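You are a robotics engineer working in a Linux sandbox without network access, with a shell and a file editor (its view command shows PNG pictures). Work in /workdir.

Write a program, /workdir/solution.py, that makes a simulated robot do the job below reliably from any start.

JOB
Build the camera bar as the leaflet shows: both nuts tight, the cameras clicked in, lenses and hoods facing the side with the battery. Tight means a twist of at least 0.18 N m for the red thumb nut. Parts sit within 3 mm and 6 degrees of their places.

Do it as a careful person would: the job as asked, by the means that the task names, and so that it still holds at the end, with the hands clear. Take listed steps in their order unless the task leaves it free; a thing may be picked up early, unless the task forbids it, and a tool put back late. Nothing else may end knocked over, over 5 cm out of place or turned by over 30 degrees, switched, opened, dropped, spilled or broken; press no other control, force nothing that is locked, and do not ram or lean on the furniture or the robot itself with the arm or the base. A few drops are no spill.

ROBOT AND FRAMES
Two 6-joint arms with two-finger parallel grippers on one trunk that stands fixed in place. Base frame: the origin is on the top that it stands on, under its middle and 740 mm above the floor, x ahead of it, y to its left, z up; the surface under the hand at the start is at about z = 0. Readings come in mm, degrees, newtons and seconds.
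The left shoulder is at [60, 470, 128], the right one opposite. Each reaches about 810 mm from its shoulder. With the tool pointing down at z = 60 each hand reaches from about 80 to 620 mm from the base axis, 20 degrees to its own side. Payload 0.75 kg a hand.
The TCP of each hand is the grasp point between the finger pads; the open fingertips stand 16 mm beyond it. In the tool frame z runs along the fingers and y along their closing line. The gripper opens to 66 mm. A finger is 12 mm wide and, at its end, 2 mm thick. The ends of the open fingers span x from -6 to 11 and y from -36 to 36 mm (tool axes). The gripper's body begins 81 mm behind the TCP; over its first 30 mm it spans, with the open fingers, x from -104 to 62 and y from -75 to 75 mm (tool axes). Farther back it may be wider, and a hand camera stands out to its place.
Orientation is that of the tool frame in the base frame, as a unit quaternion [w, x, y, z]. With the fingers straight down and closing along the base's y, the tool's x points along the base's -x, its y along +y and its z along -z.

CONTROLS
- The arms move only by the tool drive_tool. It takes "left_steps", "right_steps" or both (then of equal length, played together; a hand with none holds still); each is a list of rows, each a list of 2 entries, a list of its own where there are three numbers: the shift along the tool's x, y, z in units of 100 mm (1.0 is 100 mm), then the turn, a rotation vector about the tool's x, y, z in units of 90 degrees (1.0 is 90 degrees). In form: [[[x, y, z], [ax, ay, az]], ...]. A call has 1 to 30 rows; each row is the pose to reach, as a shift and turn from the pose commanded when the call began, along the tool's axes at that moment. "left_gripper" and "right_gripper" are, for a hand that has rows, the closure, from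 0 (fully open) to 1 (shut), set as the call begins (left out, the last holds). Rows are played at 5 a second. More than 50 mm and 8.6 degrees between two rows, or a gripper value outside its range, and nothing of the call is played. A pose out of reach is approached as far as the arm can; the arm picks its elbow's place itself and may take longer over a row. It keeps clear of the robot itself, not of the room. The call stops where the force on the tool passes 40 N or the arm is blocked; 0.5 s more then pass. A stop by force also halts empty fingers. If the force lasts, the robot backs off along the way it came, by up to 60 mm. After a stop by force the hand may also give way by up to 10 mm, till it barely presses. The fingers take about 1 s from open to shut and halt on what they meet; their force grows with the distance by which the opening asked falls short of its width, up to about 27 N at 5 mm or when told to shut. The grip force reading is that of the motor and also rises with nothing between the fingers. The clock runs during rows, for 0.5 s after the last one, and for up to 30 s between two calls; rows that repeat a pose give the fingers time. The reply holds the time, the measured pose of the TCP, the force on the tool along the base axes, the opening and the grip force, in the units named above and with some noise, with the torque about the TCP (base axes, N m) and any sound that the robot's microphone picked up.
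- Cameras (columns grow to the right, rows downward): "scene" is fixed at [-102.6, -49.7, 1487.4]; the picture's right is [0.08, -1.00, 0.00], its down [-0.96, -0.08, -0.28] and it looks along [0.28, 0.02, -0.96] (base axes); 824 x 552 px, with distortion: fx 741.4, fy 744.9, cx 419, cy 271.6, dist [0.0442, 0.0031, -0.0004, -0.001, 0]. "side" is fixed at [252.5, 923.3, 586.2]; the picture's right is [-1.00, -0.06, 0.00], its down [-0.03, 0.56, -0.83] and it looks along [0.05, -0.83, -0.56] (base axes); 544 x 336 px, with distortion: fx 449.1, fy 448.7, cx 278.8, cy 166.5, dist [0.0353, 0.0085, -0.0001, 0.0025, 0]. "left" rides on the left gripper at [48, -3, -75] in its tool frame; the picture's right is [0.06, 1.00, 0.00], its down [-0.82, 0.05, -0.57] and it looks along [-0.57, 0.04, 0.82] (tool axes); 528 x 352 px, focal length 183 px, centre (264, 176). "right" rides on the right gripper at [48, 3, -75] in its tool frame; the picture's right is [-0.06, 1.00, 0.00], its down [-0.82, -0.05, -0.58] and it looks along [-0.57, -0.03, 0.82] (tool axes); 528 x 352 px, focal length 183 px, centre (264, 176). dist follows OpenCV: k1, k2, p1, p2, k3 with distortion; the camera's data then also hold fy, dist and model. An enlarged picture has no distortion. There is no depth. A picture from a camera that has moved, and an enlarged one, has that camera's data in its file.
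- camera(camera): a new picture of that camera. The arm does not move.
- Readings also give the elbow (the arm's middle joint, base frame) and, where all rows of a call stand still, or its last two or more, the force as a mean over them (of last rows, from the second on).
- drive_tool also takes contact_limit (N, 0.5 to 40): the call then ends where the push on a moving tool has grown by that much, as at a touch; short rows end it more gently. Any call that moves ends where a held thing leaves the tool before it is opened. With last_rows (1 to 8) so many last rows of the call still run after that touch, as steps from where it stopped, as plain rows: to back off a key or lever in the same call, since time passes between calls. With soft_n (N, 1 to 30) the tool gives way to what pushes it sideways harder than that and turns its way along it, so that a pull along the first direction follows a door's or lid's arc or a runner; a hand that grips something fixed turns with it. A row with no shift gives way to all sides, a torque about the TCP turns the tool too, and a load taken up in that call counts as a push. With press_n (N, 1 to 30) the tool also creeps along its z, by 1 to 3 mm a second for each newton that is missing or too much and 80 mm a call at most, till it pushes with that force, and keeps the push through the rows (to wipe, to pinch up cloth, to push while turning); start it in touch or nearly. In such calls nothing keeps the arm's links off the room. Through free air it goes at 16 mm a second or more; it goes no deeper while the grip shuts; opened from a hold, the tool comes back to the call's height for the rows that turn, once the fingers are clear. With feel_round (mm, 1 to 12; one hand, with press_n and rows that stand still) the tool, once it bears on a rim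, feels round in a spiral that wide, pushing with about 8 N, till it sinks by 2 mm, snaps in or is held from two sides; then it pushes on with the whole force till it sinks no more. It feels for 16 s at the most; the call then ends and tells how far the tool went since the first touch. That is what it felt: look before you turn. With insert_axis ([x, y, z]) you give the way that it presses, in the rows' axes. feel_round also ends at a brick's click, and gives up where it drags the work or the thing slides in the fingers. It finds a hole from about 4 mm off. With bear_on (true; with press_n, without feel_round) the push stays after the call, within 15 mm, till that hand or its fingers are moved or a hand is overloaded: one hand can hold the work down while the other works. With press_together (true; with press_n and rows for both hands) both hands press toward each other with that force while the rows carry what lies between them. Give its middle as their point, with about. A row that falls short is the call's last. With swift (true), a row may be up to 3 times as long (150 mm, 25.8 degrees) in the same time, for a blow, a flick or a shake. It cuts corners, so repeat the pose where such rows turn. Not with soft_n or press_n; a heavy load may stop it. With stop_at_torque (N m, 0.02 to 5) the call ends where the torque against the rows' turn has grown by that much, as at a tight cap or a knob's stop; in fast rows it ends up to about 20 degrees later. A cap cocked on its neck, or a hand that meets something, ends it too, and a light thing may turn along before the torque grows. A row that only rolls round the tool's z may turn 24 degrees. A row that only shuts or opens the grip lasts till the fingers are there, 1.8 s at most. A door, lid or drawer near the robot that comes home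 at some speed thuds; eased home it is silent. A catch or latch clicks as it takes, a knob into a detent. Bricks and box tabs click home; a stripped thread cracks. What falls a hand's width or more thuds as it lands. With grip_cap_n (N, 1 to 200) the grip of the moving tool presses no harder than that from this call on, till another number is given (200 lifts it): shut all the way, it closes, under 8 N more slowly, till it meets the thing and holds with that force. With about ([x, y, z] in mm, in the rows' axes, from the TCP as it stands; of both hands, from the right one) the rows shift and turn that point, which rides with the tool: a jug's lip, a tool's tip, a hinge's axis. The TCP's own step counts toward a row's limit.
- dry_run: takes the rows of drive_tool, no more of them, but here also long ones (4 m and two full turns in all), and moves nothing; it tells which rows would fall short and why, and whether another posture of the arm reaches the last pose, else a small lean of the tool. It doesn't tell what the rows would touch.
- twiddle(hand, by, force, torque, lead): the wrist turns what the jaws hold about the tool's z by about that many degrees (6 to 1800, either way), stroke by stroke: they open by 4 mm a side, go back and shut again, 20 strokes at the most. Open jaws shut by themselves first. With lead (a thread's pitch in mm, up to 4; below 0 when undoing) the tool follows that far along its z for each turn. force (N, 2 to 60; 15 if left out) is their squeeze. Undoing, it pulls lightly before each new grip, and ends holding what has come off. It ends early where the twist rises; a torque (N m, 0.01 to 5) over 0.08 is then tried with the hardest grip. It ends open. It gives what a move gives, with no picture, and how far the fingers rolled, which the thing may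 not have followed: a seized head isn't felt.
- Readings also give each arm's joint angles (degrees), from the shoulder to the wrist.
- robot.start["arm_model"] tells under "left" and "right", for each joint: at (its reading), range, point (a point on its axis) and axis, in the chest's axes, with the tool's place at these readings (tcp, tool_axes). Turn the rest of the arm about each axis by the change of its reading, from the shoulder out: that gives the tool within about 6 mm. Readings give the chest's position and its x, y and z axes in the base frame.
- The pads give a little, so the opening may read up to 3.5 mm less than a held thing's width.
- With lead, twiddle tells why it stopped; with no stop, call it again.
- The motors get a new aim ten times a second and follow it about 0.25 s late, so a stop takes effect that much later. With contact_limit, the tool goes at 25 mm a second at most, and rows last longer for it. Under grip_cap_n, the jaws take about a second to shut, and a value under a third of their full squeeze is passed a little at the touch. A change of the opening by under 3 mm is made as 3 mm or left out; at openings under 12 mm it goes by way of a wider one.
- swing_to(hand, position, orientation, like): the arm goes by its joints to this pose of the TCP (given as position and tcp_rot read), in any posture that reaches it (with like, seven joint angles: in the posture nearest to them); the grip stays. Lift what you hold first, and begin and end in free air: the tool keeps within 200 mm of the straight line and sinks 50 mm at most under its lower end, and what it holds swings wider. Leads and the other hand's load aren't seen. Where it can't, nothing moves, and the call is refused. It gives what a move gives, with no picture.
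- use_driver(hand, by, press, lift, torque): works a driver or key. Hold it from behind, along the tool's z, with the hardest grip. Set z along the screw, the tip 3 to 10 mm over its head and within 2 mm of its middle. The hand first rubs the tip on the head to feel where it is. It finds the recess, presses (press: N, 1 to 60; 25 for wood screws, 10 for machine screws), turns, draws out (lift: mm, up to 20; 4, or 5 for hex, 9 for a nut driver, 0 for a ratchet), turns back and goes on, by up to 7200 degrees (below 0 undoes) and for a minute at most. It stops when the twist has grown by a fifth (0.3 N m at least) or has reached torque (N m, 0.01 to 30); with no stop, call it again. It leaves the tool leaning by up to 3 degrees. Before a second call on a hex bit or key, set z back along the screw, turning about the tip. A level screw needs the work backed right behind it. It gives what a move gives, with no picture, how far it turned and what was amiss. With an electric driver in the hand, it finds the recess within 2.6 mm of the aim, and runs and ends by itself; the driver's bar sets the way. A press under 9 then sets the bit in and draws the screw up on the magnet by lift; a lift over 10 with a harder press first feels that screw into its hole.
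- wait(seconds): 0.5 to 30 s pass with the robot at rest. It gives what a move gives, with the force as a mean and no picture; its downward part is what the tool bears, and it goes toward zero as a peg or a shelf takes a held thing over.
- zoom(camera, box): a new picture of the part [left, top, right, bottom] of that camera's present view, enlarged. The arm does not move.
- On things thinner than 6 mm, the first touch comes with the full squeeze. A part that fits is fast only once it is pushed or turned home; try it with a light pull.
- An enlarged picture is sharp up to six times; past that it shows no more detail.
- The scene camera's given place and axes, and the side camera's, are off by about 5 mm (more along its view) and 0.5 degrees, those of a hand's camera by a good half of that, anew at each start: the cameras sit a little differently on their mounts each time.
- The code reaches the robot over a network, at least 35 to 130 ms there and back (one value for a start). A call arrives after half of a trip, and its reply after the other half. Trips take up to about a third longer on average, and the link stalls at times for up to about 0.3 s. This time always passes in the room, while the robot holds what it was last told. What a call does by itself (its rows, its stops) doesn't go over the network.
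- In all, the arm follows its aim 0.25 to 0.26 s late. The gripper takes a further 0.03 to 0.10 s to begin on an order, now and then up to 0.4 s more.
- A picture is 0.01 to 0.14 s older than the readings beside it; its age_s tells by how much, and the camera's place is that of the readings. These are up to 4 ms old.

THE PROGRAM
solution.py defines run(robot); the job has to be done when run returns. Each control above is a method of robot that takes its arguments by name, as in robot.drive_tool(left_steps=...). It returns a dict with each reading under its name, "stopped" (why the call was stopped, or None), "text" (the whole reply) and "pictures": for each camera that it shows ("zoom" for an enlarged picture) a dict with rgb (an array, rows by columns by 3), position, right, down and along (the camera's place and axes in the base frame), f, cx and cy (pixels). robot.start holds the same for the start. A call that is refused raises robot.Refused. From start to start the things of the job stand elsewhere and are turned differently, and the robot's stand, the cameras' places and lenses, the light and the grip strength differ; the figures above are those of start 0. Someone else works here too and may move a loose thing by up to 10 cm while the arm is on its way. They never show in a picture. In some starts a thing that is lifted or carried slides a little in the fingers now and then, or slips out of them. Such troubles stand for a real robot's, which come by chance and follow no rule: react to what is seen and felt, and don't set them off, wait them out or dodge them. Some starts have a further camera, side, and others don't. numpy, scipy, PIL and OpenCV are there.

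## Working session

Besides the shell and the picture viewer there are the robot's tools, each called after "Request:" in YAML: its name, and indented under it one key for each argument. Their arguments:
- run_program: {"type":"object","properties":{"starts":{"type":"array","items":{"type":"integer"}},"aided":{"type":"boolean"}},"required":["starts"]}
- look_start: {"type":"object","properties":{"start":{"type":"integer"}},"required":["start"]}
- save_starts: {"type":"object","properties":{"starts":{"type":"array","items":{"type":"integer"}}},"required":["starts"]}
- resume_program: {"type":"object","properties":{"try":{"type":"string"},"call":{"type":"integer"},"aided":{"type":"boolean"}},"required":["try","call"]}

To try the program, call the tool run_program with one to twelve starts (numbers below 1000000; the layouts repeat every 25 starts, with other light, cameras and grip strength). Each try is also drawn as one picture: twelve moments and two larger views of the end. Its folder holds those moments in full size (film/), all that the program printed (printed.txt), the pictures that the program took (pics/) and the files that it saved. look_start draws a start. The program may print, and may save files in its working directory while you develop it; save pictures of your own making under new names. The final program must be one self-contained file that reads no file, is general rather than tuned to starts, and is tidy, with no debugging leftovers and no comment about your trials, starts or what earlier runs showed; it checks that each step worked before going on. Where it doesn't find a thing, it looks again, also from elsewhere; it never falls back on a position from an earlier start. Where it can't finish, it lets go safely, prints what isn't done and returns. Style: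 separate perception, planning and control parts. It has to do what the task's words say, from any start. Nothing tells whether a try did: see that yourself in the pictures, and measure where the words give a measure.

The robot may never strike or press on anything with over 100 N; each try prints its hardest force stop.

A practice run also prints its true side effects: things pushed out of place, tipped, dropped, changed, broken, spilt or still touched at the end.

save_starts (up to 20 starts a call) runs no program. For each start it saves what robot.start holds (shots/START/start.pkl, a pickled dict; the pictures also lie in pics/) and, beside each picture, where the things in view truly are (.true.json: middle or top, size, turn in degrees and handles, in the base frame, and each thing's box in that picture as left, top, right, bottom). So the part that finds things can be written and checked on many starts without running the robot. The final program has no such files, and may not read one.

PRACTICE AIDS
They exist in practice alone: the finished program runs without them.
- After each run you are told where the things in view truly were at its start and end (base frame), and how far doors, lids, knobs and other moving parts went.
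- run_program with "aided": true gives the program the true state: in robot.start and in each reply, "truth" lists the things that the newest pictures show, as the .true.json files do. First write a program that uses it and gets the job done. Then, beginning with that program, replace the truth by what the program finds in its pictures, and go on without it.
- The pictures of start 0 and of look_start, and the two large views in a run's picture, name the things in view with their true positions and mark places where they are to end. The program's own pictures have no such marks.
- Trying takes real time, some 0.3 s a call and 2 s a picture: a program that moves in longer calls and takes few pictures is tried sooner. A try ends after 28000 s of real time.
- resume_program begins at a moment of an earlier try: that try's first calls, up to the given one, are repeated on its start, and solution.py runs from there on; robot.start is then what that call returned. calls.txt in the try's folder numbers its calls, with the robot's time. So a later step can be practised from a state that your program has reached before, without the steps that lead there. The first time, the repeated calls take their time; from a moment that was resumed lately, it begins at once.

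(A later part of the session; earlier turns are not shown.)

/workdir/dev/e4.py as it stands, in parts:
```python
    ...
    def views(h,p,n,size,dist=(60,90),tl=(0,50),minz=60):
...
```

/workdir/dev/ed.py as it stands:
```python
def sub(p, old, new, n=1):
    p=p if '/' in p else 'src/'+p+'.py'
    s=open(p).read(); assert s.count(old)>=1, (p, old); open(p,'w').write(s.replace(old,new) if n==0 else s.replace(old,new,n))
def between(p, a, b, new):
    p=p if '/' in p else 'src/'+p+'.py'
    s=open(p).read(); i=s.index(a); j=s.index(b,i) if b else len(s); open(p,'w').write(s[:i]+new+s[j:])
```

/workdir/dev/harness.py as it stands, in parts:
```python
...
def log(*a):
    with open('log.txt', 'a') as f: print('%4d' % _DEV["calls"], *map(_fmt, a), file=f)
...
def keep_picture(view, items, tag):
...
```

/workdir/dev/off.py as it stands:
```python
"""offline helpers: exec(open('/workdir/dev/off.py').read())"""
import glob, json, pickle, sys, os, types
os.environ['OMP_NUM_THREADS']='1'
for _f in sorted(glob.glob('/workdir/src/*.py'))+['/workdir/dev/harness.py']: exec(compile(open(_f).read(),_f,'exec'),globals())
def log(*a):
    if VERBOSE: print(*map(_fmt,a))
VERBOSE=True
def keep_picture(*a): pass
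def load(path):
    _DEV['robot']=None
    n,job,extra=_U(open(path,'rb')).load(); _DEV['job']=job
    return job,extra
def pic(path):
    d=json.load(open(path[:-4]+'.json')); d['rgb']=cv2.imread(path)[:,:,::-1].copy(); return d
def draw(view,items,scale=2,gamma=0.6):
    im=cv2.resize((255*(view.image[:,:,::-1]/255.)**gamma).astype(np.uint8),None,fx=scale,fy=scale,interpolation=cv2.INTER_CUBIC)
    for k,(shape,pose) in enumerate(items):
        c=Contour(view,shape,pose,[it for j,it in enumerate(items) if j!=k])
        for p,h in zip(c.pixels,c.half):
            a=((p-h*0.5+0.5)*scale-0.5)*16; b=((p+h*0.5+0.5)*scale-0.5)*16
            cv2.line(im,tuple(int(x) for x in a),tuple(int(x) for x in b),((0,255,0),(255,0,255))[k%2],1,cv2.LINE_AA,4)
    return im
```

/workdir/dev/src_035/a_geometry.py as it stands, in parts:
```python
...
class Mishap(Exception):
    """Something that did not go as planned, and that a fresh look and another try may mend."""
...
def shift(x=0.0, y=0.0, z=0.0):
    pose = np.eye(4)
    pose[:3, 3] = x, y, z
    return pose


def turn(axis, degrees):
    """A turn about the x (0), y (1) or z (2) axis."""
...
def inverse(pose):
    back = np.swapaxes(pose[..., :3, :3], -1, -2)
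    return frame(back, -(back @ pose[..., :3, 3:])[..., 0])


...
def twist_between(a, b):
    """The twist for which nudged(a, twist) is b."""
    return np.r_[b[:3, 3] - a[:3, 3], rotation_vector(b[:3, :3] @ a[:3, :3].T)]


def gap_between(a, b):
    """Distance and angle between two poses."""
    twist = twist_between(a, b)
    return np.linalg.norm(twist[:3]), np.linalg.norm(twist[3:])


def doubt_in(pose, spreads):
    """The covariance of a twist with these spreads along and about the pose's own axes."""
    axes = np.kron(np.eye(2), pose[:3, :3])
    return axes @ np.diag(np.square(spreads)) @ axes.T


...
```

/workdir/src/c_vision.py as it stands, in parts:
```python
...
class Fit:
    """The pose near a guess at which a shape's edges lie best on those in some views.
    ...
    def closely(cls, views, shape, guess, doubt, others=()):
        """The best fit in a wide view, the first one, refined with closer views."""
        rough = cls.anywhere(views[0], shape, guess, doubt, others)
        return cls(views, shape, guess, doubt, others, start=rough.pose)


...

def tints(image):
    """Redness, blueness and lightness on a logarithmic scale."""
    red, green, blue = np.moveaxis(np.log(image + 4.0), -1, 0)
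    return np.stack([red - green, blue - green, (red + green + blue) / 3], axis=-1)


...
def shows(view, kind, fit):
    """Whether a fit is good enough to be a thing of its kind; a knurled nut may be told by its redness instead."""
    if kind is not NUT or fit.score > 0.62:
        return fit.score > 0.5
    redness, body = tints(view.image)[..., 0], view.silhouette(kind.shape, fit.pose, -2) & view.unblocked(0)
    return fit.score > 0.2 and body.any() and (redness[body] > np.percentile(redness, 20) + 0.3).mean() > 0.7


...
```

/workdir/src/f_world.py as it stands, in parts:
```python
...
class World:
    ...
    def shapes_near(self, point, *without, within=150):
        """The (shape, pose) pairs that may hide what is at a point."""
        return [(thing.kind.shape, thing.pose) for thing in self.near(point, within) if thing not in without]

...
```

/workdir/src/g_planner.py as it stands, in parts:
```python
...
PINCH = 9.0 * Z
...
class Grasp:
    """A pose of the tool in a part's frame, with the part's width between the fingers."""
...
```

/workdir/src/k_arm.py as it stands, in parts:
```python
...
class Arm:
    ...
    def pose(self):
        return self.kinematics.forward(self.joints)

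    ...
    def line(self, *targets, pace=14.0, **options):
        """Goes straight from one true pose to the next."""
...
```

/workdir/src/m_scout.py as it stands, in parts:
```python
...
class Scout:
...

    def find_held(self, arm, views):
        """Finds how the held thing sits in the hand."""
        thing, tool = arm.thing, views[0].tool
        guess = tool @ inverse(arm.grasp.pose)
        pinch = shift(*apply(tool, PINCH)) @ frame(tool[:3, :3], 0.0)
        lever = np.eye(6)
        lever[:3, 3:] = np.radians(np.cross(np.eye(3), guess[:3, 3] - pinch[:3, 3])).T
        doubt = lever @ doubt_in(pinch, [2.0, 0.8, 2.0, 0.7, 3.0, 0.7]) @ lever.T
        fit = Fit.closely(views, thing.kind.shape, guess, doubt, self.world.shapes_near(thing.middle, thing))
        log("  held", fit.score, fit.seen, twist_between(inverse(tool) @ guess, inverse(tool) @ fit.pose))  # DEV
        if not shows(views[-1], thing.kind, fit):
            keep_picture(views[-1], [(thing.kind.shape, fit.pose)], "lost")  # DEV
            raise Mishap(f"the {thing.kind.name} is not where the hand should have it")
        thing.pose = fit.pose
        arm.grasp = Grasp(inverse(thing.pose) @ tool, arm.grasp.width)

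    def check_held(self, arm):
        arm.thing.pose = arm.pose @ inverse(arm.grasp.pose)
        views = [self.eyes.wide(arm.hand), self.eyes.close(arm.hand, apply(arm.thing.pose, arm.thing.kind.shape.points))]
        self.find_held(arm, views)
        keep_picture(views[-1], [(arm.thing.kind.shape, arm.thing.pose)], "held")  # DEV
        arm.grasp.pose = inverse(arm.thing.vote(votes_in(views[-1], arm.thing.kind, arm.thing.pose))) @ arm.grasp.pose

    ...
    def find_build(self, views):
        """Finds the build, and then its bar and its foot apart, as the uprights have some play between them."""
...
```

```bash
cd /workdir; export OMP_NUM_THREADS=1; cat > /tmp/e1.py <<'EOF'
exec(open('dev/ed.py').read())
between('m_scout', '    def find_held(self, arm, views):', '    def check_held(self, arm):', '''    def find_held(self, arm, views):
        """Finds how the held thing sits in the hand; tells whether it has slid far."""
        thing, tool = arm.thing, views[0].tool
        guess, others = tool @ inverse(arm.grasp.pose), self.world.shapes_near(thing.middle, thing)
        fit = fit_pinched(views, thing.kind, guess, tool @ shift(*PINCH), others)
        log("  held", fit.score, fit.seen, twist_between(inverse(tool) @ guess, inverse(tool) @ fit.pose))  # DEV
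        if not shows(views[-1], thing.kind, fit):
            keep_picture(views[-1], [(thing.kind.shape, fit.pose)], "lost")  # DEV
            raise Mishap(f"the {thing.kind.name} is not where the hand should have it")
        thing.pose = fit.pose
        arm.grasp = Grasp(inverse(thing.pose) @ tool, arm.grasp.width)
        return not np.less(gap_between(guess, fit.pose), (12, 14)).all()

''')
sub('m_scout', '''        self.find_held(arm, views)
        self.find_build(views)
''', '''        if self.find_held(arm, views):
            raise Mishap(f"the {thing.kind.name} has slid in the hand")
        self.find_build(views)
''')
sub('c_vision', '''def tints(image):''', '''def fit_pinched(views, kind, guess, pinch, others):
    """The fit of a thing between the finger pads, where it can slide along them and turn about their closing line."""
    def fit_near(pose, slide, swing):
        lever = np.eye(6)
        lever[:3, 3:] = np.radians(np.cross(np.eye(3), pose[:3, 3] - pinch[:3, 3])).T
        doubt = lever @ doubt_in(pinch, [slide, 0.8, slide, 0.7, swing, 0.7]) @ lever.T
        return Fit.closely(views, kind.shape, pose, doubt, others)

    fit = fit_near(guess, 2.0, 3.0)
    if fit.score > 0.64:
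        return fit
    swung = [pinch @ turn(1, angle) @ inverse(pinch) @ guess for angle in (-36, -18, 0, 18, 36)]
    slid = max((fit_near(pose, 9.0, 7.0) for pose in swung), key=lambda fit: fit.merit)
    log("  slid?", fit.score, slid.score, slid.seen, twist_between(guess, slid.pose))  # DEV
    return slid if slid.score > max(fit.score + 0.08, 0.62) else fit


def tints(image):''')
EOF
python3 /tmp/e1.py; grep -n "PINCH =" src/*.py; grep -n "def doubt_in" -A6 src/*.py; ls dev/*.sh; cat dev/build.sh; (timeout 560 python3 dev/plansim.py 0 7 > /tmp/p0.txt 2>&1 & timeout 560 python3 dev/plansim.py 7 13 > /tmp/p1.txt 2>&1; wait); cut -c1-220 /tmp/p0.txt /tmp/p1.txt | tail -40
```

```text
src/g_planner.py:100:PINCH = 9.0 * Z
src/a_geometry.py:88:def doubt_in(pose, spreads):
src/a_geometry.py-89-    """The covariance of a twist with these spreads along and about the pose's own axes."""
src/a_geometry.py-90-    axes = np.kron(np.eye(2), pose[:3, :3])
src/a_geometry.py-91-    return axes @ np.diag(np.square(spreads)) @ axes.T
src/a_geometry.py-92-
src/a_geometry.py-93-
src/a_geometry.py-94-def yaw_of(pose):
dev/build.sh
dev/show.sh
#!/bin/bash
# build.sh [json options] : development build ; build.sh final : without the DEV lines
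cd /workdir
if [ "$1" = final ]; then cat src/*.py | grep -v '# DEV$' > solution.py
else echo "${1:-{\}}" > dev/options.json; cat src/*.py dev/harness.py > solution.py; fi
python3 -m py_compile solution.py && wc -l solution.py
0 [366. -39.] 3 aside-cam aside-cam n33/0 n33/11 cra1 cam1 rec1 bat1 38s
1 [280.  21.] -88 aside-hoo n33/0 n33/5 cam2 cam2 hoo1 hoo1 37s
2 [356. -27.] -86 n33/1 n33/0 nut1 cra1 cam1 cam1 cam1 hoo1 rec1 bat1 40s
3 [316. -76.] -172 aside-cam rai1 n33/0 nut1 n33/0 nut1 cam1 cam1 48s
4 [291. -58.] -157 aside-cra aside-hoo rai1 n33/0 nut1 n33/0 nut1 cam1 44s
5 [321. -50.] -93 n33/1 n33/0 cam1 cam1 24s
6 [289.  34.] -19 aside-hoo aside-cam n33/0 n33/0 cra1 cra1 cra1 cam1 cam1 hoo1 rec1 62s
7 [335.  10.] -90 aside-cam aside-cam n33/0 n33/0 cam1 cam1 cam1 hoo1 hoo1 33s
8 [309.  -8.] 177 n33/0 n33/0 cam1 cam1 33s
9 [243.  49.] -173 aside-hoo n33/0 n33/0 cam1 cam2 40s
10 [313. -44.] -89 n33/0 n33/0 cam1 cam1 cam2 bat1 28s
11 [333. -44.] -94 aside-rec aside-cam n33/4 n33/0 nut1 hoo1 41s
12 [335.  10.] -90 aside-cam n33/0 n33/0 cam1 cam1 cam1 38s
```

```bash
cd /workdir; cp -r src dev/src_039; dev/build.sh '{"pictures":true}'
```

```text
3048 solution.py
```

Request:
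run_program:
  starts: [2,4,8,9,11,25,33,31,35,37]

```text
start 2: the program ran to its end; ended at 2422 s after 1275 calls; force stops 0; side effects: none; picture: runs/039_start2/film.png
truly, at the start (base frame, mm): camera bar foot middle [356.0, -27.0, 20.0], turned -86.0 degrees; upright middle [390.0, 365.0, 67.0], turned -90.0 degrees; upright middle [390.0, 300.0, 67.0], turned -90.0 degrees; camera rail middle [462.0, 265.0, 15.0], turned -90.0 degrees; camera cradle middle [220.0, -47.0, 10.0], turned 176.0 degrees; sun hood middle [259.0, -357.0, 18.0], turned -102.0 degrees; camera cradle middle [268.0, -583.0, 10.0], turned 21.0 degrees; sun hood middle [339.0, -347.0, 18.0], turned 88.0 degrees; camera cradle middle [425.0, -250.0, 14.0], turned 96.0 degrees; sun hood middle [432.0, -441.0, 18.0], turned -69.0 degrees; bar battery middle [273.0, 296.0, 36.0], turned 129.0 degrees; green recorder middle [311.0, 176.0, 18.0], turned -50.0 degrees; red thumb nut middle [390.0, 225.0, 12.0], turned -90.0 degrees; red thumb nut middle [169.0, 304.0, 8.0], turned 71.0 degrees; bar camera middle [109.0, -27.0, 14.0], turned -149.0 degrees; bar camera middle [404.0, -543.0, 14.0], turned 111.0 degrees
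truly, at the end (base frame, mm): camera bar foot middle [356.0, -27.0, 20.0], turned -86.0 degrees; upright middle [388.0, 31.0, 77.0], turned -87.0 degrees; upright middle [396.0, -80.0, 77.0], turned 2.0 degrees; camera rail middle [393.0, -24.0, 124.0], turned 94.0 degrees; camera cradle middle [386.0, 85.0, 136.0], turned 93.0 degrees; sun hood middle [392.0, -134.0, 189.0], turned -86.0 degrees; camera cradle middle [400.0, -134.0, 136.0], turned 94.0 degrees; sun hood middle [379.0, 86.0, 189.0], turned -87.0 degrees; camera cradle middle [393.0, -24.0, 136.0], turned -87.0 degrees; sun hood middle [385.0, -25.0, 189.0], turned -86.0 degrees; bar battery middle [321.0, 31.0, 46.0], turned 4.0 degrees; green recorder middle [333.0, -89.0, 28.0], turned -86.0 degrees; red thumb nut middle [388.0, 31.0, 133.0], turned -91.0 degrees; red thumb nut middle [396.0, -80.0, 133.0], turned 136.0 degrees; bar camera middle [386.0, 85.0, 168.0], turned -87.0 degrees; bar camera middle [393.0, -24.0, 168.0], turned -87.0 degrees
Trying again: the nut is not where it was.
Trying again: the nut does not go in.
Trying again: the nut does not go in.
Trying again: the nut is not as it was.

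start 4: the program ran to its end; ended at 2092 s after 1091 calls; force stops 0; side effects: none; picture: runs/039_start4/film.png
truly, at the start (base frame, mm): camera bar foot middle [291.0, -58.0, 20.0], turned -157.0 degrees; upright middle [350.0, 389.0, 67.0], turned -88.0 degrees; upright middle [353.0, 324.0, 67.0], turned -88.0 degrees; camera rail middle [426.0, 292.0, 15.0], turned -88.0 degrees; camera cradle middle [391.0, -574.0, 10.0], turned -86.0 degrees; sun hood middle [342.0, -235.0, 18.0], turned -72.0 degrees; camera cradle middle [534.0, -306.0, 10.0], turned 9.0 degrees; sun hood middle [358.0, -329.0, 18.0], turned -91.0 degrees; camera cradle middle [201.0, -566.0, 10.0], turned 52.0 degrees; sun hood middle [375.0, -426.0, 18.0], turned -54.0 degrees; bar battery middle [251.0, 308.0, 36.0], turned 92.0 degrees; green recorder middle [182.0, 108.0, 14.0], turned -22.0 degrees; red thumb nut middle [363.0, 273.0, 12.0], turned 2.0 degrees; red thumb nut middle [467.0, 63.0, 8.0], turned -68.0 degrees; bar camera middle [491.0, -555.0, 14.0], turned 164.0 degrees; bar camera middle [260.0, -345.0, 18.0], turned 66.0 degrees
truly, at the end (base frame, mm): camera bar foot middle [291.0, -58.0, 20.0], turned -157.0 degrees; upright middle [253.0, -113.0, 77.0], turned -69.0 degrees; upright middle [356.0, -69.0, 77.0], turned -69.0 degrees; camera rail middle [306.0, -91.0, 124.0], turned -157.0 degrees; camera cradle middle [406.0, -47.0, 136.0], turned 23.0 degrees; sun hood middle [201.0, -127.0, 189.0], turned -157.0 degrees; camera cradle middle [305.0, -90.0, 136.0], turned 23.0 degrees; sun hood middle [403.0, -40.0, 189.0], turned -157.0 degrees; camera cradle middle [204.0, -134.0, 136.0], turned -157.0 degrees; sun hood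 middle [303.0, -84.0, 189.0], turned -158.0 degrees; bar battery middle [333.0, -6.0, 46.0], turned -67.0 degrees; green recorder middle [224.0, -55.0, 28.0], turned -157.0 degrees; red thumb nut middle [356.0, -69.0, 133.0], turned 21.0 degrees; red thumb nut middle [253.0, -113.0, 133.0], turned 94.0 degrees; bar camera middle [305.0, -90.0, 168.0], turned -157.0 degrees; bar camera middle [204.0, -134.0, 168.0], turned -157.0 degrees
Trying again: the cradle is not where it was.
Trying again: the recorder does not go in.

start 8: the program ran to its end; ended at 1898 s after 1054 calls; force stops 0; side effects: none; picture: runs/039_start8/film.png
truly, at the start (base frame, mm): camera bar foot middle [309.0, -8.0, 20.0], turned 177.0 degrees; upright middle [340.0, 415.0, 67.0], turned -90.0 degrees; upright middle [340.0, 350.0, 67.0], turned -90.0 degrees; camera rail middle [412.0, 315.0, 15.0], turned -90.0 degrees; camera cradle middle [220.0, -203.0, 14.0], turned -90.0 degrees; sun hood middle [308.0, -192.0, 18.0], turned 163.0 degrees; camera cradle middle [219.0, -395.0, 14.0], turned -59.0 degrees; sun hood middle [303.0, -332.0, 18.0], turned -157.0 degrees; camera cradle middle [119.0, -143.0, 10.0], turned 63.0 degrees; sun hood middle [385.0, -317.0, 18.0], turned 105.0 degrees; bar battery middle [318.0, 536.0, 32.0], turned -40.0 degrees; green recorder middle [304.0, 251.0, 18.0], turned 43.0 degrees; red thumb nut middle [266.0, 342.0, 12.0], turned 36.0 degrees; red thumb nut middle [131.0, 57.0, 8.0], turned -166.0 degrees; bar camera middle [214.0, -296.0, 18.0], turned 40.0 degrees; bar camera middle [423.0, -516.0, 14.0], turned -32.0 degrees
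truly, at the end (base frame, mm): camera bar foot middle [309.0, -8.0, 20.0], turned 177.0 degrees; upright middle [363.0, -47.0, 77.0], turned 87.0 degrees; upright middle [252.0, -42.0, 77.0], turned 176.0 degrees; camera rail middle [307.0, -45.0, 124.0], turned -2.0 degrees; camera cradle middle [417.0, -49.0, 136.0], turned 178.0 degrees; sun hood middle [416.0, -43.0, 189.0], turned 177.0 degrees; camera cradle middle [197.0, -40.0, 136.0], turned 177.0 degrees; sun hood middle [308.0, -38.0, 189.0], turned 177.0 degrees; camera cradle middle [307.0, -45.0, 136.0], turned 177.0 degrees; sun hood middle [198.0, -32.0, 189.0], turned 177.0 degrees; bar battery middle [371.0, 19.0, 46.0], turned -93.0 degrees; green recorder middle [251.0, 24.0, 28.0], turned -3.0 degrees; red thumb nut middle [252.0, -42.0, 133.0], turned 142.0 degrees; red thumb nut middle [363.0, -47.0, 133.0], turned 11.0 degrees; bar camera middle [197.0, -40.0, 168.0], turned 177.0 degrees; bar camera middle [417.0, -49.0, 168.0], turned 177.0 degrees
Trying again: the fingers did not shut on the hood.

start 9: the program ran to its end; ended at 2275 s after 1287 calls; force stops 0; side effects: none; picture: runs/039_start9/film.png
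truly, at the start (base frame, mm): camera bar foot middle [243.0, 49.0, 20.0], turned -173.0 degrees; upright middle [340.0, 415.0, 67.0], turned -90.0 degrees; upright middle [340.0, 350.0, 67.0], turned -90.0 degrees; camera rail middle [412.0, 315.0, 15.0], turned -90.0 degrees; camera cradle middle [291.0, -214.0, 14.0], turned 92.0 degrees; sun hood middle [220.0, -524.0, 14.0], turned 99.0 degrees; camera cradle middle [398.0, -236.0, 14.0], turned -115.0 degrees; sun hood middle [348.0, -355.0, 18.0], turned 59.0 degrees; camera cradle middle [281.0, -380.0, 14.0], turned 89.0 degrees; sun hood middle [111.0, -291.0, 14.0], turned 24.0 degrees; bar battery middle [264.0, 377.0, 36.0], turned -111.0 degrees; green recorder middle [203.0, 250.0, 18.0], turned -92.0 degrees; red thumb nut middle [280.0, 270.0, 12.0], turned 17.0 degrees; red thumb nut middle [326.0, 519.0, 8.0], turned -85.0 degrees; bar camera middle [537.0, -347.0, 14.0], turned 118.0 degrees; bar camera middle [516.0, -257.0, 14.0], turned 60.0 degrees
truly, at the end (base frame, mm): camera bar foot middle [243.0, 49.0, 20.0], turned -173.0 degrees; upright middle [192.0, 6.0, 77.0], turned -174.0 degrees; upright middle [303.0, 21.0, 77.0], turned -173.0 degrees; camera rail middle [247.0, 13.0, 124.0], turned -172.0 degrees; camera cradle middle [356.0, 27.0, 136.0], turned 8.0 degrees; sun hood middle [220.0, -524.0, 14.0], turned 99.0 degrees; camera cradle middle [248.0, 13.0, 136.0], turned -172.0 degrees; sun hood middle [355.0, 34.0, 189.0], turned -173.0 degrees; camera cradle middle [138.0, -2.0, 136.0], turned 6.0 degrees; sun hood middle [247.0, 21.0, 189.0], turned -173.0 degrees; bar battery middle [264.0, 377.0, 36.0], turned -111.0 degrees; green recorder middle [203.0, 250.0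, 18.0], turned -92.0 degrees; red thumb nut middle [303.0, 21.0, 133.0], turned 60.0 degrees; red thumb nut middle [192.0, 6.0, 133.0], turned 0.0 degrees; bar camera middle [138.0, -2.0, 168.0], turned -174.0 degrees; bar camera middle [248.0, 13.0, 168.0], turned -173.0 degrees
Trying again: the right hand was stopped (a pose is out of reach).
Trying again: the cradle does not go in.
Trying again: the right hand was stopped (a pose is out of reach).
Trying again: the right hand was stopped (a pose is out of reach).
Trying again: the right hand was stopped (a pose is out of reach).
Trying again: the right hand was stopped (a pose is out of reach).
Trying again: the right hand was stopped (a pose is out of reach).
Trying again: the right hand was stopped (a pose is out of reach).
Trying again: the right hand was stopped (a pose is out of reach).
Trying again: the right hand was stopped (a pose is out of reach).
Trying again: the right hand was stopped (a pose is out of reach).
Stopped: no try has worked. Not built in: hood, recorder, battery.

start 11: the program ran to its end; ended at 1990 s after 835 calls; force stops 0; side effects: none; picture: runs/039_start11/film.png
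truly, at the start (base frame, mm): camera bar foot middle [333.0, -44.0, 20.0], turned -94.0 degrees; upright middle [390.0, 365.0, 67.0], turned -90.0 degrees; upright middle [390.0, 300.0, 67.0], turned -90.0 degrees; camera rail middle [462.0, 265.0, 15.0], turned -90.0 degrees; camera cradle middle [284.0, -573.0, 10.0], turned 63.0 degrees; sun hood middle [439.0, -234.0, 18.0], turned 173.0 degrees; camera cradle middle [188.0, -360.0, 10.0], turned 119.0 degrees; sun hood middle [365.0, -345.0, 18.0], turned -90.0 degrees; camera cradle middle [450.0, -547.0, 10.0], turned 28.0 degrees; sun hood middle [437.0, -417.0, 18.0], turned -85.0 degrees; bar battery middle [555.0, 356.0, 32.0], turned -103.0 degrees; green recorder middle [454.0, -119.0, 14.0], turned -92.0 degrees; red thumb nut middle [320.0, 284.0, 12.0], turned 6.0 degrees; red thumb nut middle [313.0, 358.0, 12.0], turned 135.0 degrees; bar camera middle [259.0, -270.0, 18.0], turned -173.0 degrees; bar camera middle [439.0, -324.0, 18.0], turned 177.0 degrees
truly, at the end (base frame, mm): camera bar foot middle [333.0, -44.0, 20.0], turned -94.0 degrees; upright middle [403.0, -136.0, 21.0], turned -165.0 degrees; upright middle [472.0, -106.0, 15.0], turned -87.0 degrees; camera rail middle [522.0, -158.0, 19.0], turned -87.0 degrees; camera cradle middle [284.0, -573.0, 10.0], turned 63.0 degrees; sun hood middle [440.0, -234.0, 18.0], turned 173.0 degrees; camera cradle middle [189.0, -367.0, 10.0], turned 115.0 degrees; sun hood middle [365.0, -345.0, 18.0], turned -90.0 degrees; camera cradle middle [450.0, -547.0, 10.0], turned 28.0 degrees; sun hood middle [437.0, -417.0, 18.0], turned -85.0 degrees; bar battery middle [555.0, 356.0, 32.0], turned -103.0 degrees; green recorder middle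 [176.0, 17.0, 14.0], turned -90.0 degrees; red thumb nut middle [528.0, -103.0, 18.0], turned -84.0 degrees; red thumb nut middle [363.0, -102.0, 46.0], turned -7.0 degrees; bar camera middle [176.0, -121.0, 31.0], turned 29.0 degrees; bar camera middle [439.0, -324.0, 18.0], turned 177.0 degrees
Trying again: the recorder is not as it was.
Trying again: the right hand was stopped (stopped in row 8 (right hand): the held thing left the tool; the commanded pose is now the measured one).
Trying again: the right arm was stopped on its way (stopped in row 6 (right hand): the held thing left the tool; the commanded pose is now the measured one).
Trying again: the foot is not where it was.
Trying again: the nut is not at its place.
Trying again: no nut can be taken as things lie.
Trying again: the nut is not where it was.
Trying again: no nut can be taken as things lie.
Trying again: no nut can be taken as things lie.
Trying again: the nut is not where it was.
Stopped: no try has worked. Not built in: nut, cradle, cradle, cradle, camera, camera, camera, hood, hood, hood, recorder, battery.

start 25: the program ran to its end; ended at 2019 s after 1117 calls; force stops 0; side effects: none; picture: runs/039_start25/film.png
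truly, at the start (base frame, mm): camera bar foot middle [366.0, -39.0, 20.0], turned 3.0 degrees; upright middle [390.0, 415.0, 67.0], turned -90.0 degrees; upright middle [390.0, 350.0, 67.0], turned -90.0 degrees; camera rail middle [462.0, 315.0, 15.0], turned -90.0 degrees; camera cradle middle [155.0, -170.0, 10.0], turned -108.0 degrees; sun hood middle [443.0, -368.0, 18.0], turned 163.0 degrees; camera cradle middle [178.0, 39.0, 10.0], turned 30.0 degrees; sun hood middle [365.0, -295.0, 18.0], turned -90.0 degrees; camera cradle middle [261.0, -346.0, 14.0], turned -54.0 degrees; sun hood middle [397.0, -213.0, 18.0], turned 68.0 degrees; bar battery middle [294.0, 369.0, 36.0], turned -87.0 degrees; green recorder middle [54.0, 295.0, 14.0], turned -101.0 degrees; red thumb nut middle [352.0, 271.0, 12.0], turned 79.0 degrees; red thumb nut middle [240.0, 237.0, 12.0], turned -105.0 degrees; bar camera middle [580.0, -296.0, 14.0], turned -4.0 degrees; bar camera middle [187.0, -322.0, 14.0], turned 164.0 degrees
truly, at the end (base frame, mm): camera bar foot middle [366.0, -39.0, 20.0], turned 3.0 degrees; upright middle [420.0, 0.0, 77.0], turned -178.0 degrees; upright middle [309.0, -6.0, 77.0], turned -88.0 degrees; camera rail middle [364.0, -3.0, 124.0], turned -177.0 degrees; camera cradle middle [255.0, -9.0, 136.0], turned -177.0 degrees; sun hood middle [475.0, -4.0, 189.0], turned 3.0 degrees; camera cradle middle [474.0, 4.0, 136.0], turned 2.0 degrees; sun hood middle [256.0, -16.0, 189.0], turned 3.0 degrees; camera cradle middle [364.0, -3.0, 136.0], turned -177.0 degrees; sun hood middle [364.0, -11.0, 189.0], turned 3.0 degrees; bar battery middle [308.0, -72.0, 46.0], turned 92.0 degrees; green recorder middle [427.0, -65.0, 28.0],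 turned -177.0 degrees; red thumb nut middle [420.0, 0.0, 133.0], turned 57.0 degrees; red thumb nut middle [309.0, -6.0, 133.0], turned 166.0 degrees; bar camera middle [474.0, 4.0, 168.0], turned 2.0 degrees; bar camera middle [255.0, -9.0, 168.0], turned 3.0 degrees
Trying again: the battery does not go down.

start 33: the program ran to its end; ended at 2124 s after 1138 calls; force stops 0; side effects: none; picture: runs/039_start33/film.png
truly, at the start (base frame, mm): camera bar foot middle [309.0, -8.0, 20.0], turned 177.0 degrees; upright middle [340.0, 415.0, 67.0], turned -90.0 degrees; upright middle [340.0, 350.0, 67.0], turned -90.0 degrees; camera rail middle [412.0, 315.0, 15.0], turned -90.0 degrees; camera cradle middle [220.0, -203.0, 14.0], turned -90.0 degrees; sun hood middle [308.0, -192.0, 18.0], turned 163.0 degrees; camera cradle middle [219.0, -395.0, 14.0], turned -59.0 degrees; sun hood middle [303.0, -332.0, 18.0], turned -157.0 degrees; camera cradle middle [119.0, -143.0, 10.0], turned 63.0 degrees; sun hood middle [385.0, -317.0, 18.0], turned 105.0 degrees; bar battery middle [318.0, 536.0, 32.0], turned -40.0 degrees; green recorder middle [304.0, 251.0, 18.0], turned 43.0 degrees; red thumb nut middle [266.0, 342.0, 12.0], turned 36.0 degrees; red thumb nut middle [131.0, 57.0, 8.0], turned -166.0 degrees; bar camera middle [214.0, -296.0, 18.0], turned 40.0 degrees; bar camera middle [423.0, -516.0, 14.0], turned -32.0 degrees
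truly, at the end (base frame, mm): camera bar foot middle [309.0, -8.0, 20.0], turned 177.0 degrees; upright middle [363.0, -47.0, 77.0], turned -94.0 degrees; upright middle [251.0, -41.0, 77.0], turned 85.0 degrees; camera rail middle [308.0, -45.0, 124.0], turned 177.0 degrees; camera cradle middle [418.0, -50.0, 136.0], turned 177.0 degrees; sun hood middle [419.0, -42.0, 189.0], turned 177.0 degrees; camera cradle middle [198.0, -39.0, 136.0], turned 177.0 degrees; sun hood middle [198.0, -32.0, 189.0], turned 177.0 degrees; camera cradle middle [308.0, -45.0, 136.0], turned -3.0 degrees; sun hood middle [308.0, -37.0, 189.0], turned 177.0 degrees; bar battery middle [370.0, 19.0, 46.0], turned -93.0 degrees; green recorder middle [251.0, 23.0, 28.0], turned 177.0 degrees; red thumb nut middle [251.0, -41.0, 133.0], turned 75.0 degrees; red thumb nut middle [363.0, -47.0, 133.0], turned 100.0 degrees; bar camera middle [198.0, -39.0, 168.0], turned 177.0 degrees; bar camera middle [418.0, -50.0, 168.0], turned 177.0 degrees
Trying again: the nut does not go in.

start 31: the program ran to its end; ended at 1965 s after 1039 calls; force stops 0; side effects: none; picture: runs/039_start31/film.png
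truly, at the start (base frame, mm): camera bar foot middle [289.0, 34.0, 20.0], turned -19.0 degrees; upright middle [390.0, 415.0, 67.0], turned -90.0 degrees; upright middle [390.0, 350.0, 67.0], turned -90.0 degrees; camera rail middle [462.0, 315.0, 15.0], turned -90.0 degrees; camera cradle middle [442.0, -388.0, 14.0], turned 81.0 degrees; sun hood middle [360.0, -215.0, 18.0], turned 116.0 degrees; camera cradle middle [87.0, -180.0, 10.0], turned 31.0 degrees; sun hood middle [365.0, -295.0, 18.0], turned -90.0 degrees; camera cradle middle [66.0, -280.0, 10.0], turned 92.0 degrees; sun hood middle [264.0, -349.0, 18.0], turned -155.0 degrees; bar battery middle [133.0, 305.0, 32.0], turned -40.0 degrees; green recorder middle [282.0, 269.0, 18.0], turned -141.0 degrees; red thumb nut middle [390.0, 275.0, 12.0], turned -90.0 degrees; red thumb nut middle [346.0, 425.0, 12.0], turned 64.0 degrees; bar camera middle [276.0, -193.0, 18.0], turned -177.0 degrees; bar camera middle [370.0, -114.0, 14.0], turned 91.0 degrees
truly, at the end (base frame, mm): camera bar foot middle [289.0, 34.0, 20.0], turned -19.0 degrees; upright middle [353.0, 49.0, 77.0], turned 159.0 degrees; upright middle [248.0, 86.0, 77.0], turned -111.0 degrees; camera rail middle [300.0, 68.0, 124.0], turned 161.0 degrees; camera cradle middle [300.0, 67.0, 136.0], turned -20.0 degrees; sun hood middle [297.0, 61.0, 189.0], turned -20.0 degrees; camera cradle middle [196.0, 104.0, 136.0], turned -20.0 degrees; sun hood middle [401.0, 24.0, 189.0], turned -20.0 degrees; camera cradle middle [404.0, 31.0, 136.0], turned 160.0 degrees; sun hood middle [193.0, 97.0, 189.0], turned -20.0 degrees; bar battery middle [116.0, 110.0, 14.0], turned -109.0 degrees; green recorder middle [336.0, -13.0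, 28.0], turned -19.0 degrees; red thumb nut middle [248.0, 86.0, 133.0], turned 119.0 degrees; red thumb nut middle [353.0, 49.0, 133.0], turned -168.0 degrees; bar camera middle [300.0, 67.0, 168.0], turned -20.0 degrees; bar camera middle [404.0, 31.0, 168.0], turned -20.0 degrees
Trying again: the left arm was stopped on its way (stopped in row 22 (left hand): the held thing left the tool; the commanded pose is now the measured one).
Trying again: no battery can be taken as things lie.
Trying again: no battery can be taken as things lie.
Trying again: no battery can be taken as things lie.
Trying again: no battery can be taken as things lie.
Trying again: no battery can be taken as things lie.
Trying again: no battery can be taken as things lie.
Trying again: no battery can be taken as things lie.
Trying again: no battery can be taken as things lie.
Stopped: no try has worked. Not built in: battery.

start 35: the program ran to its end; ended at 1792 s after 1013 calls; force stops 1, the hardest at 44 N; side effects: none; picture: runs/039_start35/film.png
truly, at the start (base frame, mm): camera bar foot middle [313.0, -44.0, 20.0], turned -89.0 degrees; upright middle [390.0, 365.0, 67.0], turned -90.0 degrees; upright middle [390.0, 300.0, 67.0], turned -90.0 degrees; camera rail middle [462.0, 265.0, 15.0], turned -90.0 degrees; camera cradle middle [448.0, -158.0, 10.0], turned 16.0 degrees; sun hood middle [147.0, -34.0, 14.0], turned -58.0 degrees; camera cradle middle [534.0, -422.0, 10.0], turned 28.0 degrees; sun hood middle [365.0, -345.0, 18.0], turned -90.0 degrees; camera cradle middle [50.0, -163.0, 10.0], turned -118.0 degrees; sun hood middle [273.0, -306.0, 18.0], turned -51.0 degrees; bar battery middle [596.0, 244.0, 32.0], turned 171.0 degrees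; green recorder middle [308.0, 205.0, 18.0], turned 157.0 degrees; red thumb nut middle [319.0, 312.0, 12.0], turned 21.0 degrees; red thumb nut middle [457.0, 4.0, 8.0], turned 40.0 degrees; bar camera middle [388.0, -241.0, 18.0], turned -102.0 degrees; bar camera middle [455.0, -383.0, 18.0], turned 114.0 degrees
truly, at the end (base frame, mm): camera bar foot middle [313.0, -44.0, 20.0], turned -89.0 degrees; upright middle [350.0, -100.0, 77.0], turned 179.0 degrees; upright middle [348.0, 12.0, 77.0], turned -1.0 degrees; camera rail middle [350.0, -44.0, 124.0], turned 91.0 degrees; camera cradle middle [349.0, -44.0, 136.0], turned 92.0 degrees; sun hood middle [339.0, 67.0, 189.0], turned -89.0 degrees; camera cradle middle [352.0, -153.0, 136.0], turned -89.0 degrees; sun hood middle [344.0, -153.0, 189.0], turned -89.0 degrees; camera cradle middle [347.0, 66.0, 136.0], turned 91.0 degrees; sun hood middle [341.0, -45.0, 189.0], turned -89.0 degrees; bar battery middle [596.0, 244.0, 32.0], turned 171.0 degrees; green recorder middle [286.0, -104.0, 33.0], turned 90.0 degrees; red thumb nut middle [348.0, 12.0, 133.0], turned 49.0 degrees; red thumb nut middle [350.0, -100.0, 133.0], turned 144.0 degrees; bar camera middle [347.0, 66.0, 168.0], turned -89.0 degrees; bar camera middle [349.0, -44.0, 168.0], turned -89.0 degrees
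Trying again: the right hand was stopped (stopped in row 6 (right hand): the force on the tool passed its limit at 44 N (the readings are from after the stop); the commanded pose is now the measured one).
Trying again: the recorder does not sit right.
Trying again: no recorder can be taken as things lie.
Trying again: no recorder can be taken as things lie.
Trying again: no recorder can be taken as things lie.
Trying again: no recorder can be taken as things lie.
Trying again: no recorder can be taken as things lie.
Trying again: no recorder can be taken as things lie.
Trying again: no recorder can be taken as things lie.
Trying again: no recorder can be taken as things lie.
Stopped: no try has worked. Not built in: recorder, battery.

start 37: the program ran to its end; ended at 2766 s after 1413 calls; force stops 0; side effects: none; picture: runs/039_start37/film.png
truly, at the start (base frame, mm): camera bar foot middle [335.0, 10.0, 20.0], turned -90.0 degrees; upright middle [363.0, 429.0, 67.0], turned -90.0 degrees; upright middle [363.0, 364.0, 67.0], turned -90.0 degrees; camera rail middle [436.0, 330.0, 15.0], turned -90.0 degrees; camera cradle middle [190.0, -305.0, 10.0], turned -66.0 degrees; sun hood middle [191.0, 10.0, 14.0], turned -71.0 degrees; camera cradle middle [278.0, -377.0, 14.0], turned -54.0 degrees; sun hood middle [365.0, -295.0, 18.0], turned -90.0 degrees; camera cradle middle [165.0, -170.0, 10.0], turned 14.0 degrees; sun hood middle [385.0, -486.0, 14.0], turned -95.0 degrees; bar battery middle [284.0, 414.0, 36.0], turned 168.0 degrees; green recorder middle [78.0, 122.0, 14.0], turned 5.0 degrees; red thumb nut middle [338.0, 273.0, 12.0], turned 171.0 degrees; red thumb nut middle [592.0, 314.0, 8.0], turned 133.0 degrees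; bar camera middle [370.0, -195.0, 18.0], turned -44.0 degrees; bar camera middle [462.0, -24.0, 14.0], turned 78.0 degrees
truly, at the end (base frame, mm): camera bar foot middle [335.0, 10.0, 20.0], turned -90.0 degrees; upright middle [371.0, -46.0, 77.0], turned 178.0 degrees; upright middle [371.0, 66.0, 77.0], turned -91.0 degrees; camera rail middle [371.0, 9.0, 124.0], turned 91.0 degrees; camera cradle middle [373.0, -101.0, 136.0], turned 91.0 degrees; sun hood middle [362.0, 119.0, 189.0], turned -90.0 degrees; camera cradle middle [369.0, 119.0, 136.0], turned 90.0 degrees; sun hood middle [365.0, -101.0, 189.0], turned -89.0 degrees; camera cradle middle [371.0, 9.0, 136.0], turned 90.0 degrees; sun hood middle [364.0, 9.0, 189.0], turned -90.0 degrees; bar battery middle [304.0, 71.0, 46.0], turned 0.0 degrees; green recorder middle [306.0, -49.0, 28.0], turned -90.0 degrees; red thumb nut middle [371.0, 66.0, 133.0], turned -163.0 degrees; red thumb nut middle [371.0, -46.0, 133.0], turned 96.0 degrees; bar camera middle [373.0, -101.0, 168.0], turned -90.0 degrees; bar camera middle [369.0, 119.0, 168.0], turned -90.0 degrees
Trying again: the cradle cannot be taken as it lies.
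Trying again: the cradle is not where it was.
Trying again: the cradle does not go in.
Trying again: the cradle does not go in.
Trying again: the right arm was stopped on its way (stopped in row 5 (right hand): the held thing left the tool; the commanded pose is now the measured one).
Trying again: the right hand was stopped (stopped in row 8 (right hand): the held thing left the tool; the commanded pose is now the measured one).
Trying again: the hood is not as it was.
```

```bash
cd /workdir; cat dev/show.sh; grep -n "MISHAP\|checkpoint\|  plan\|found\|! " runs/039_start11/log.txt | cut -c1-190 | head -70
```

```text
#!/bin/bash
# dev/show.sh [run prefix] [lines]
d=$(ls -d /workdir/runs/${1:-}* | tail -1); echo $d
grep -v -E "neighbour|found|spots|travel|settle|  red |  foot |carrier 0.00${3:+|$3}" $d/log.txt | sed 's/; the commanded pose is now the measured one//; s/stopped in row/row/' | cut -c1-170 | tail -${2:-70}
4:  16   found foot 1.05 [328.67 -35.34 20] [0 -0 1]
45:  92   found tray 1.15 [357.81 -342.68 7.09] [0 -0 1]
46:  92   found tray 0.96 [354.94 271.23 6.99] [-0 0 1]
47:  92   found rail 0.99 [457.25 270.12 14.52] [0 -0 1]
48:  92   found hood 1.12 [362.59 -343.37 17.51] [0 0 1]
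49:  92   found hood 1.10 [435.2 -414.93 17.52] [0 0 1]
50:  92   found hood 1.07 [437.18 -231.92 17.51] [-0 0 1]
51:  92   found battery 0.99 [550.67 362.75 32] [-0 -0 1]
52:  92   found recorder 1.02 [451.61 -116.16 14.01] [0 0 1]
53:  92   found nut 1.06 [314.36 288.83 11.5] [-0 0 1]
54:  92   found nut 0.96 [307.01 363.27 11.5] [-0 0 1]
55:  92   found cradle 1.09 [185.53 -359.44 10.01] [-0 -0 1]
56:  92   found cradle 1.05 [449.7 -545.12 10.01] [0 -0 1]
57:  92   found cradle 0.98 [282.66 -572.45 10.01] [-0 -0 1]
58:  92   found camera 1.09 [615.8 -355.72 14.01] [0 1 0]
59:  92   found camera 0.99 [256.02 -268.54 18.01] [0 1 -0]
60:  92   found camera 0.99 [437.27 -322.14 18.01] [0 1 -0]
61:  92   found upright 1.05 [384.16 370.03 67] [0 -0 1]
62:  92   found upright 1.01 [384.47 304.59 67] [0 -0 1]
69:  92 == checkpoint upright sim 143 s, real 158 s, cpu 21 s
70:  92   plan recorder [451.61 -116.16 14.01] right cost 4.0 relay tilt 0/0 end [170 0 0] w 50
74:  95   plan recorder [450.1 -115.97 13.31] right cost 4.1 relay tilt 0/0 end [170 0 0] w 50
79:  98 MISHAP the recorder is not as it was 
98: 112   found recorder 1.04 [472.81 -48.6 17.36] [-0.1 -0.1 1]
99: 112 == checkpoint upright sim 177 s, real 228 s, cpu 33 s
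100: 112   plan camera [256.02 -268.54 18.01] right cost 10.1 relay tilt 30/59 end [170 0 0] w 52
106: 115   plan camera [256.4 -268.8 20.09] right cost 8.1 relay tilt 29/59 end [170 -120 0] w 52
124: 133   plan recorder [472.81 -48.6 17.36] right cost 4.1 relay tilt 8/4 end [170 20 0] w 50
130: 136   plan recorder [470.77 -48.67 13.35] right cost 5.2 relay tilt 5/4 end [170 20 0] w 50
140: 155   plan upright [384.16 370.03 67] left cost 0.0 last tilt 0/0 end [368 12 14] w 20
141: 155   plan upright [384.47 304.59 67] left cost 0.0 last tilt 0/0 end [368 12 14] w 20
149: 160   plan upright [384.31 301.61 65.57] left cost 0.3 last tilt 0/0 end [368 12 14] w 20
159: 170 == checkpoint over upright sim 292 s, real 387 s, cpu 55 s
172: 182 == checkpoint upright sim 305 s, real 405 s, cpu 57 s
173: 182   plan upright [384.18 367.96 67.14] left cost 2.2 last tilt 29/29 end [362 -100 14] w 20
181: 185   plan upright [384.35 366.07 66.66] left cost 2.4 last tilt 29/29 end [362 -100 14] w 20
193: 195 == checkpoint over upright sim 334 s, real 440 s, cpu 64 s
211: 213 == checkpoint rail sim 358 s, real 468 s, cpu 66 s
212: 213   plan rail [457.09 268.18 14.5] left cost 0.6 last tilt 14/15 end [365 -44 114] w 36
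216: 216   plan rail [456.66 268.5 15.42] left cost 0.7 last tilt 15/15 end [365 -44 114] w 36
224: 226 == checkpoint over rail sim 381 s, real 493 s, cpu 68 s
245: 246 == checkpoint nut sim 402 s, real 522 s, cpu 71 s
246: 246   plan nut [314.36 288.83 11.5] left cost 0.1 last tilt 4/4 end [368 12 126] w 25.5
247: 246   plan nut [307.01 363.27 11.5] left cost 0.1 last tilt 4/4 end [368 12 126] w 25.5
255: 250   plan nut [314.23 286.57 11.93] left cost 0.4 last tilt 5/4 end [368 12 126] w 25.5
266: 260   plan nut [315.66 286.34 51.63] left cost 0.2 last tilt -/4 end [368 12 126] w 25.5
268: 261 == checkpoint over nut sim 438 s, real 560 s, cpu 80 s
321: 339     ! drive_tool stopped in row 14 (left hand): the torque grew by the amount asked; the commanded pose is now the measured one []
327: 361 == checkpoint nut sim 684 s, real 830 s, cpu 84 s
328: 361   plan nut [306.6 361.11 11.47] left cost 3.6 relay tilt 0/0 end [130 140 0] w 25.5
336: 364   plan nut [306.58 360.22 15.33] left cost 4.1 relay tilt 1/0 end [130 140 0] w 25.5
348: 384   plan nut [131.13 140.01 7.85] right cost 0.6 last tilt 9/9 end [362 -100 126] w 25.5
353: 389   plan nut [129.66 139.93 8.25] right cost 0.9 last tilt 10/9 end [362 -100 126] w 25.5
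360: 399   plan nut [127.76 134.7 32] right cost 0.4 last tilt -/7 end [362 -100 126] w 25.5
362: 400 == checkpoint over nut sim 769 s, real 927 s, cpu 105 s
401: 429     ! drive_tool stopped in row 8 (right hand): the held thing left the tool; the commanded pose is now the measured one ['heard: thud']
402: 429 MISHAP the right hand was stopped (stopped in row 8 (right hand): the held thing left the tool; the commanded pose is now the measured one) 
404: 433     ! drive_tool stopped in row 6 (right hand): the held thing left the tool; the commanded pose is now the measured one []
405: 433 MISHAP the right arm was stopped on its way (stopped in row 6 (right hand): the held thing left the tool; the commanded pose is now the measured one) 
419: 449   found nut 0.96 [165.55 -316.73 18.41] [-0 1 0]
420: 449 == checkpoint nut sim 824 s, real 1020 s, cpu 113 s
421: 449   plan nut [165.55 -316.73 18.41] right cost 15.5 relay tilt 30/0 end [350 -412 17] w 25.5
430: 453   plan nut [164.81 -318.06 12.63] right cost 22.3 relay tilt 37/38 end [350 -412 17] w 25.5
438: 457   plan nut [162.94 -317.4 14.24] right cost 13.7 relay tilt 15/4 end [330 -252 17] w 25.5
446: 460   plan nut [165.22 -317.69 13.33] right cost 19.7 relay tilt 15/14 end [350 -412 17] w 25.5
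455: 463   plan nut [164.35 -317.4 14.71] right cost 14.4 relay tilt 14/9 end [330 -252 17] w 25.5
479: 481   plan nut [331.08 -259.52 16.67] right cost 6.9 relay tilt 37/52 end [330 -260 4] w 25.5
489: 484   plan nut [330.79 -261.74 21.37] right cost 7.5 relay tilt 39/52 end [330 -260 4] w 25.5
506: 502   plan nut [333.65 -262.95 12.84] right cost 0.0 last tilt 0/0 end [362 -101 126] w 25.5
512: 505   plan nut [336.19 -264.42 12.08] right cost 0.3 last tilt 0/0 end [362 -101 126] w 25.5
```

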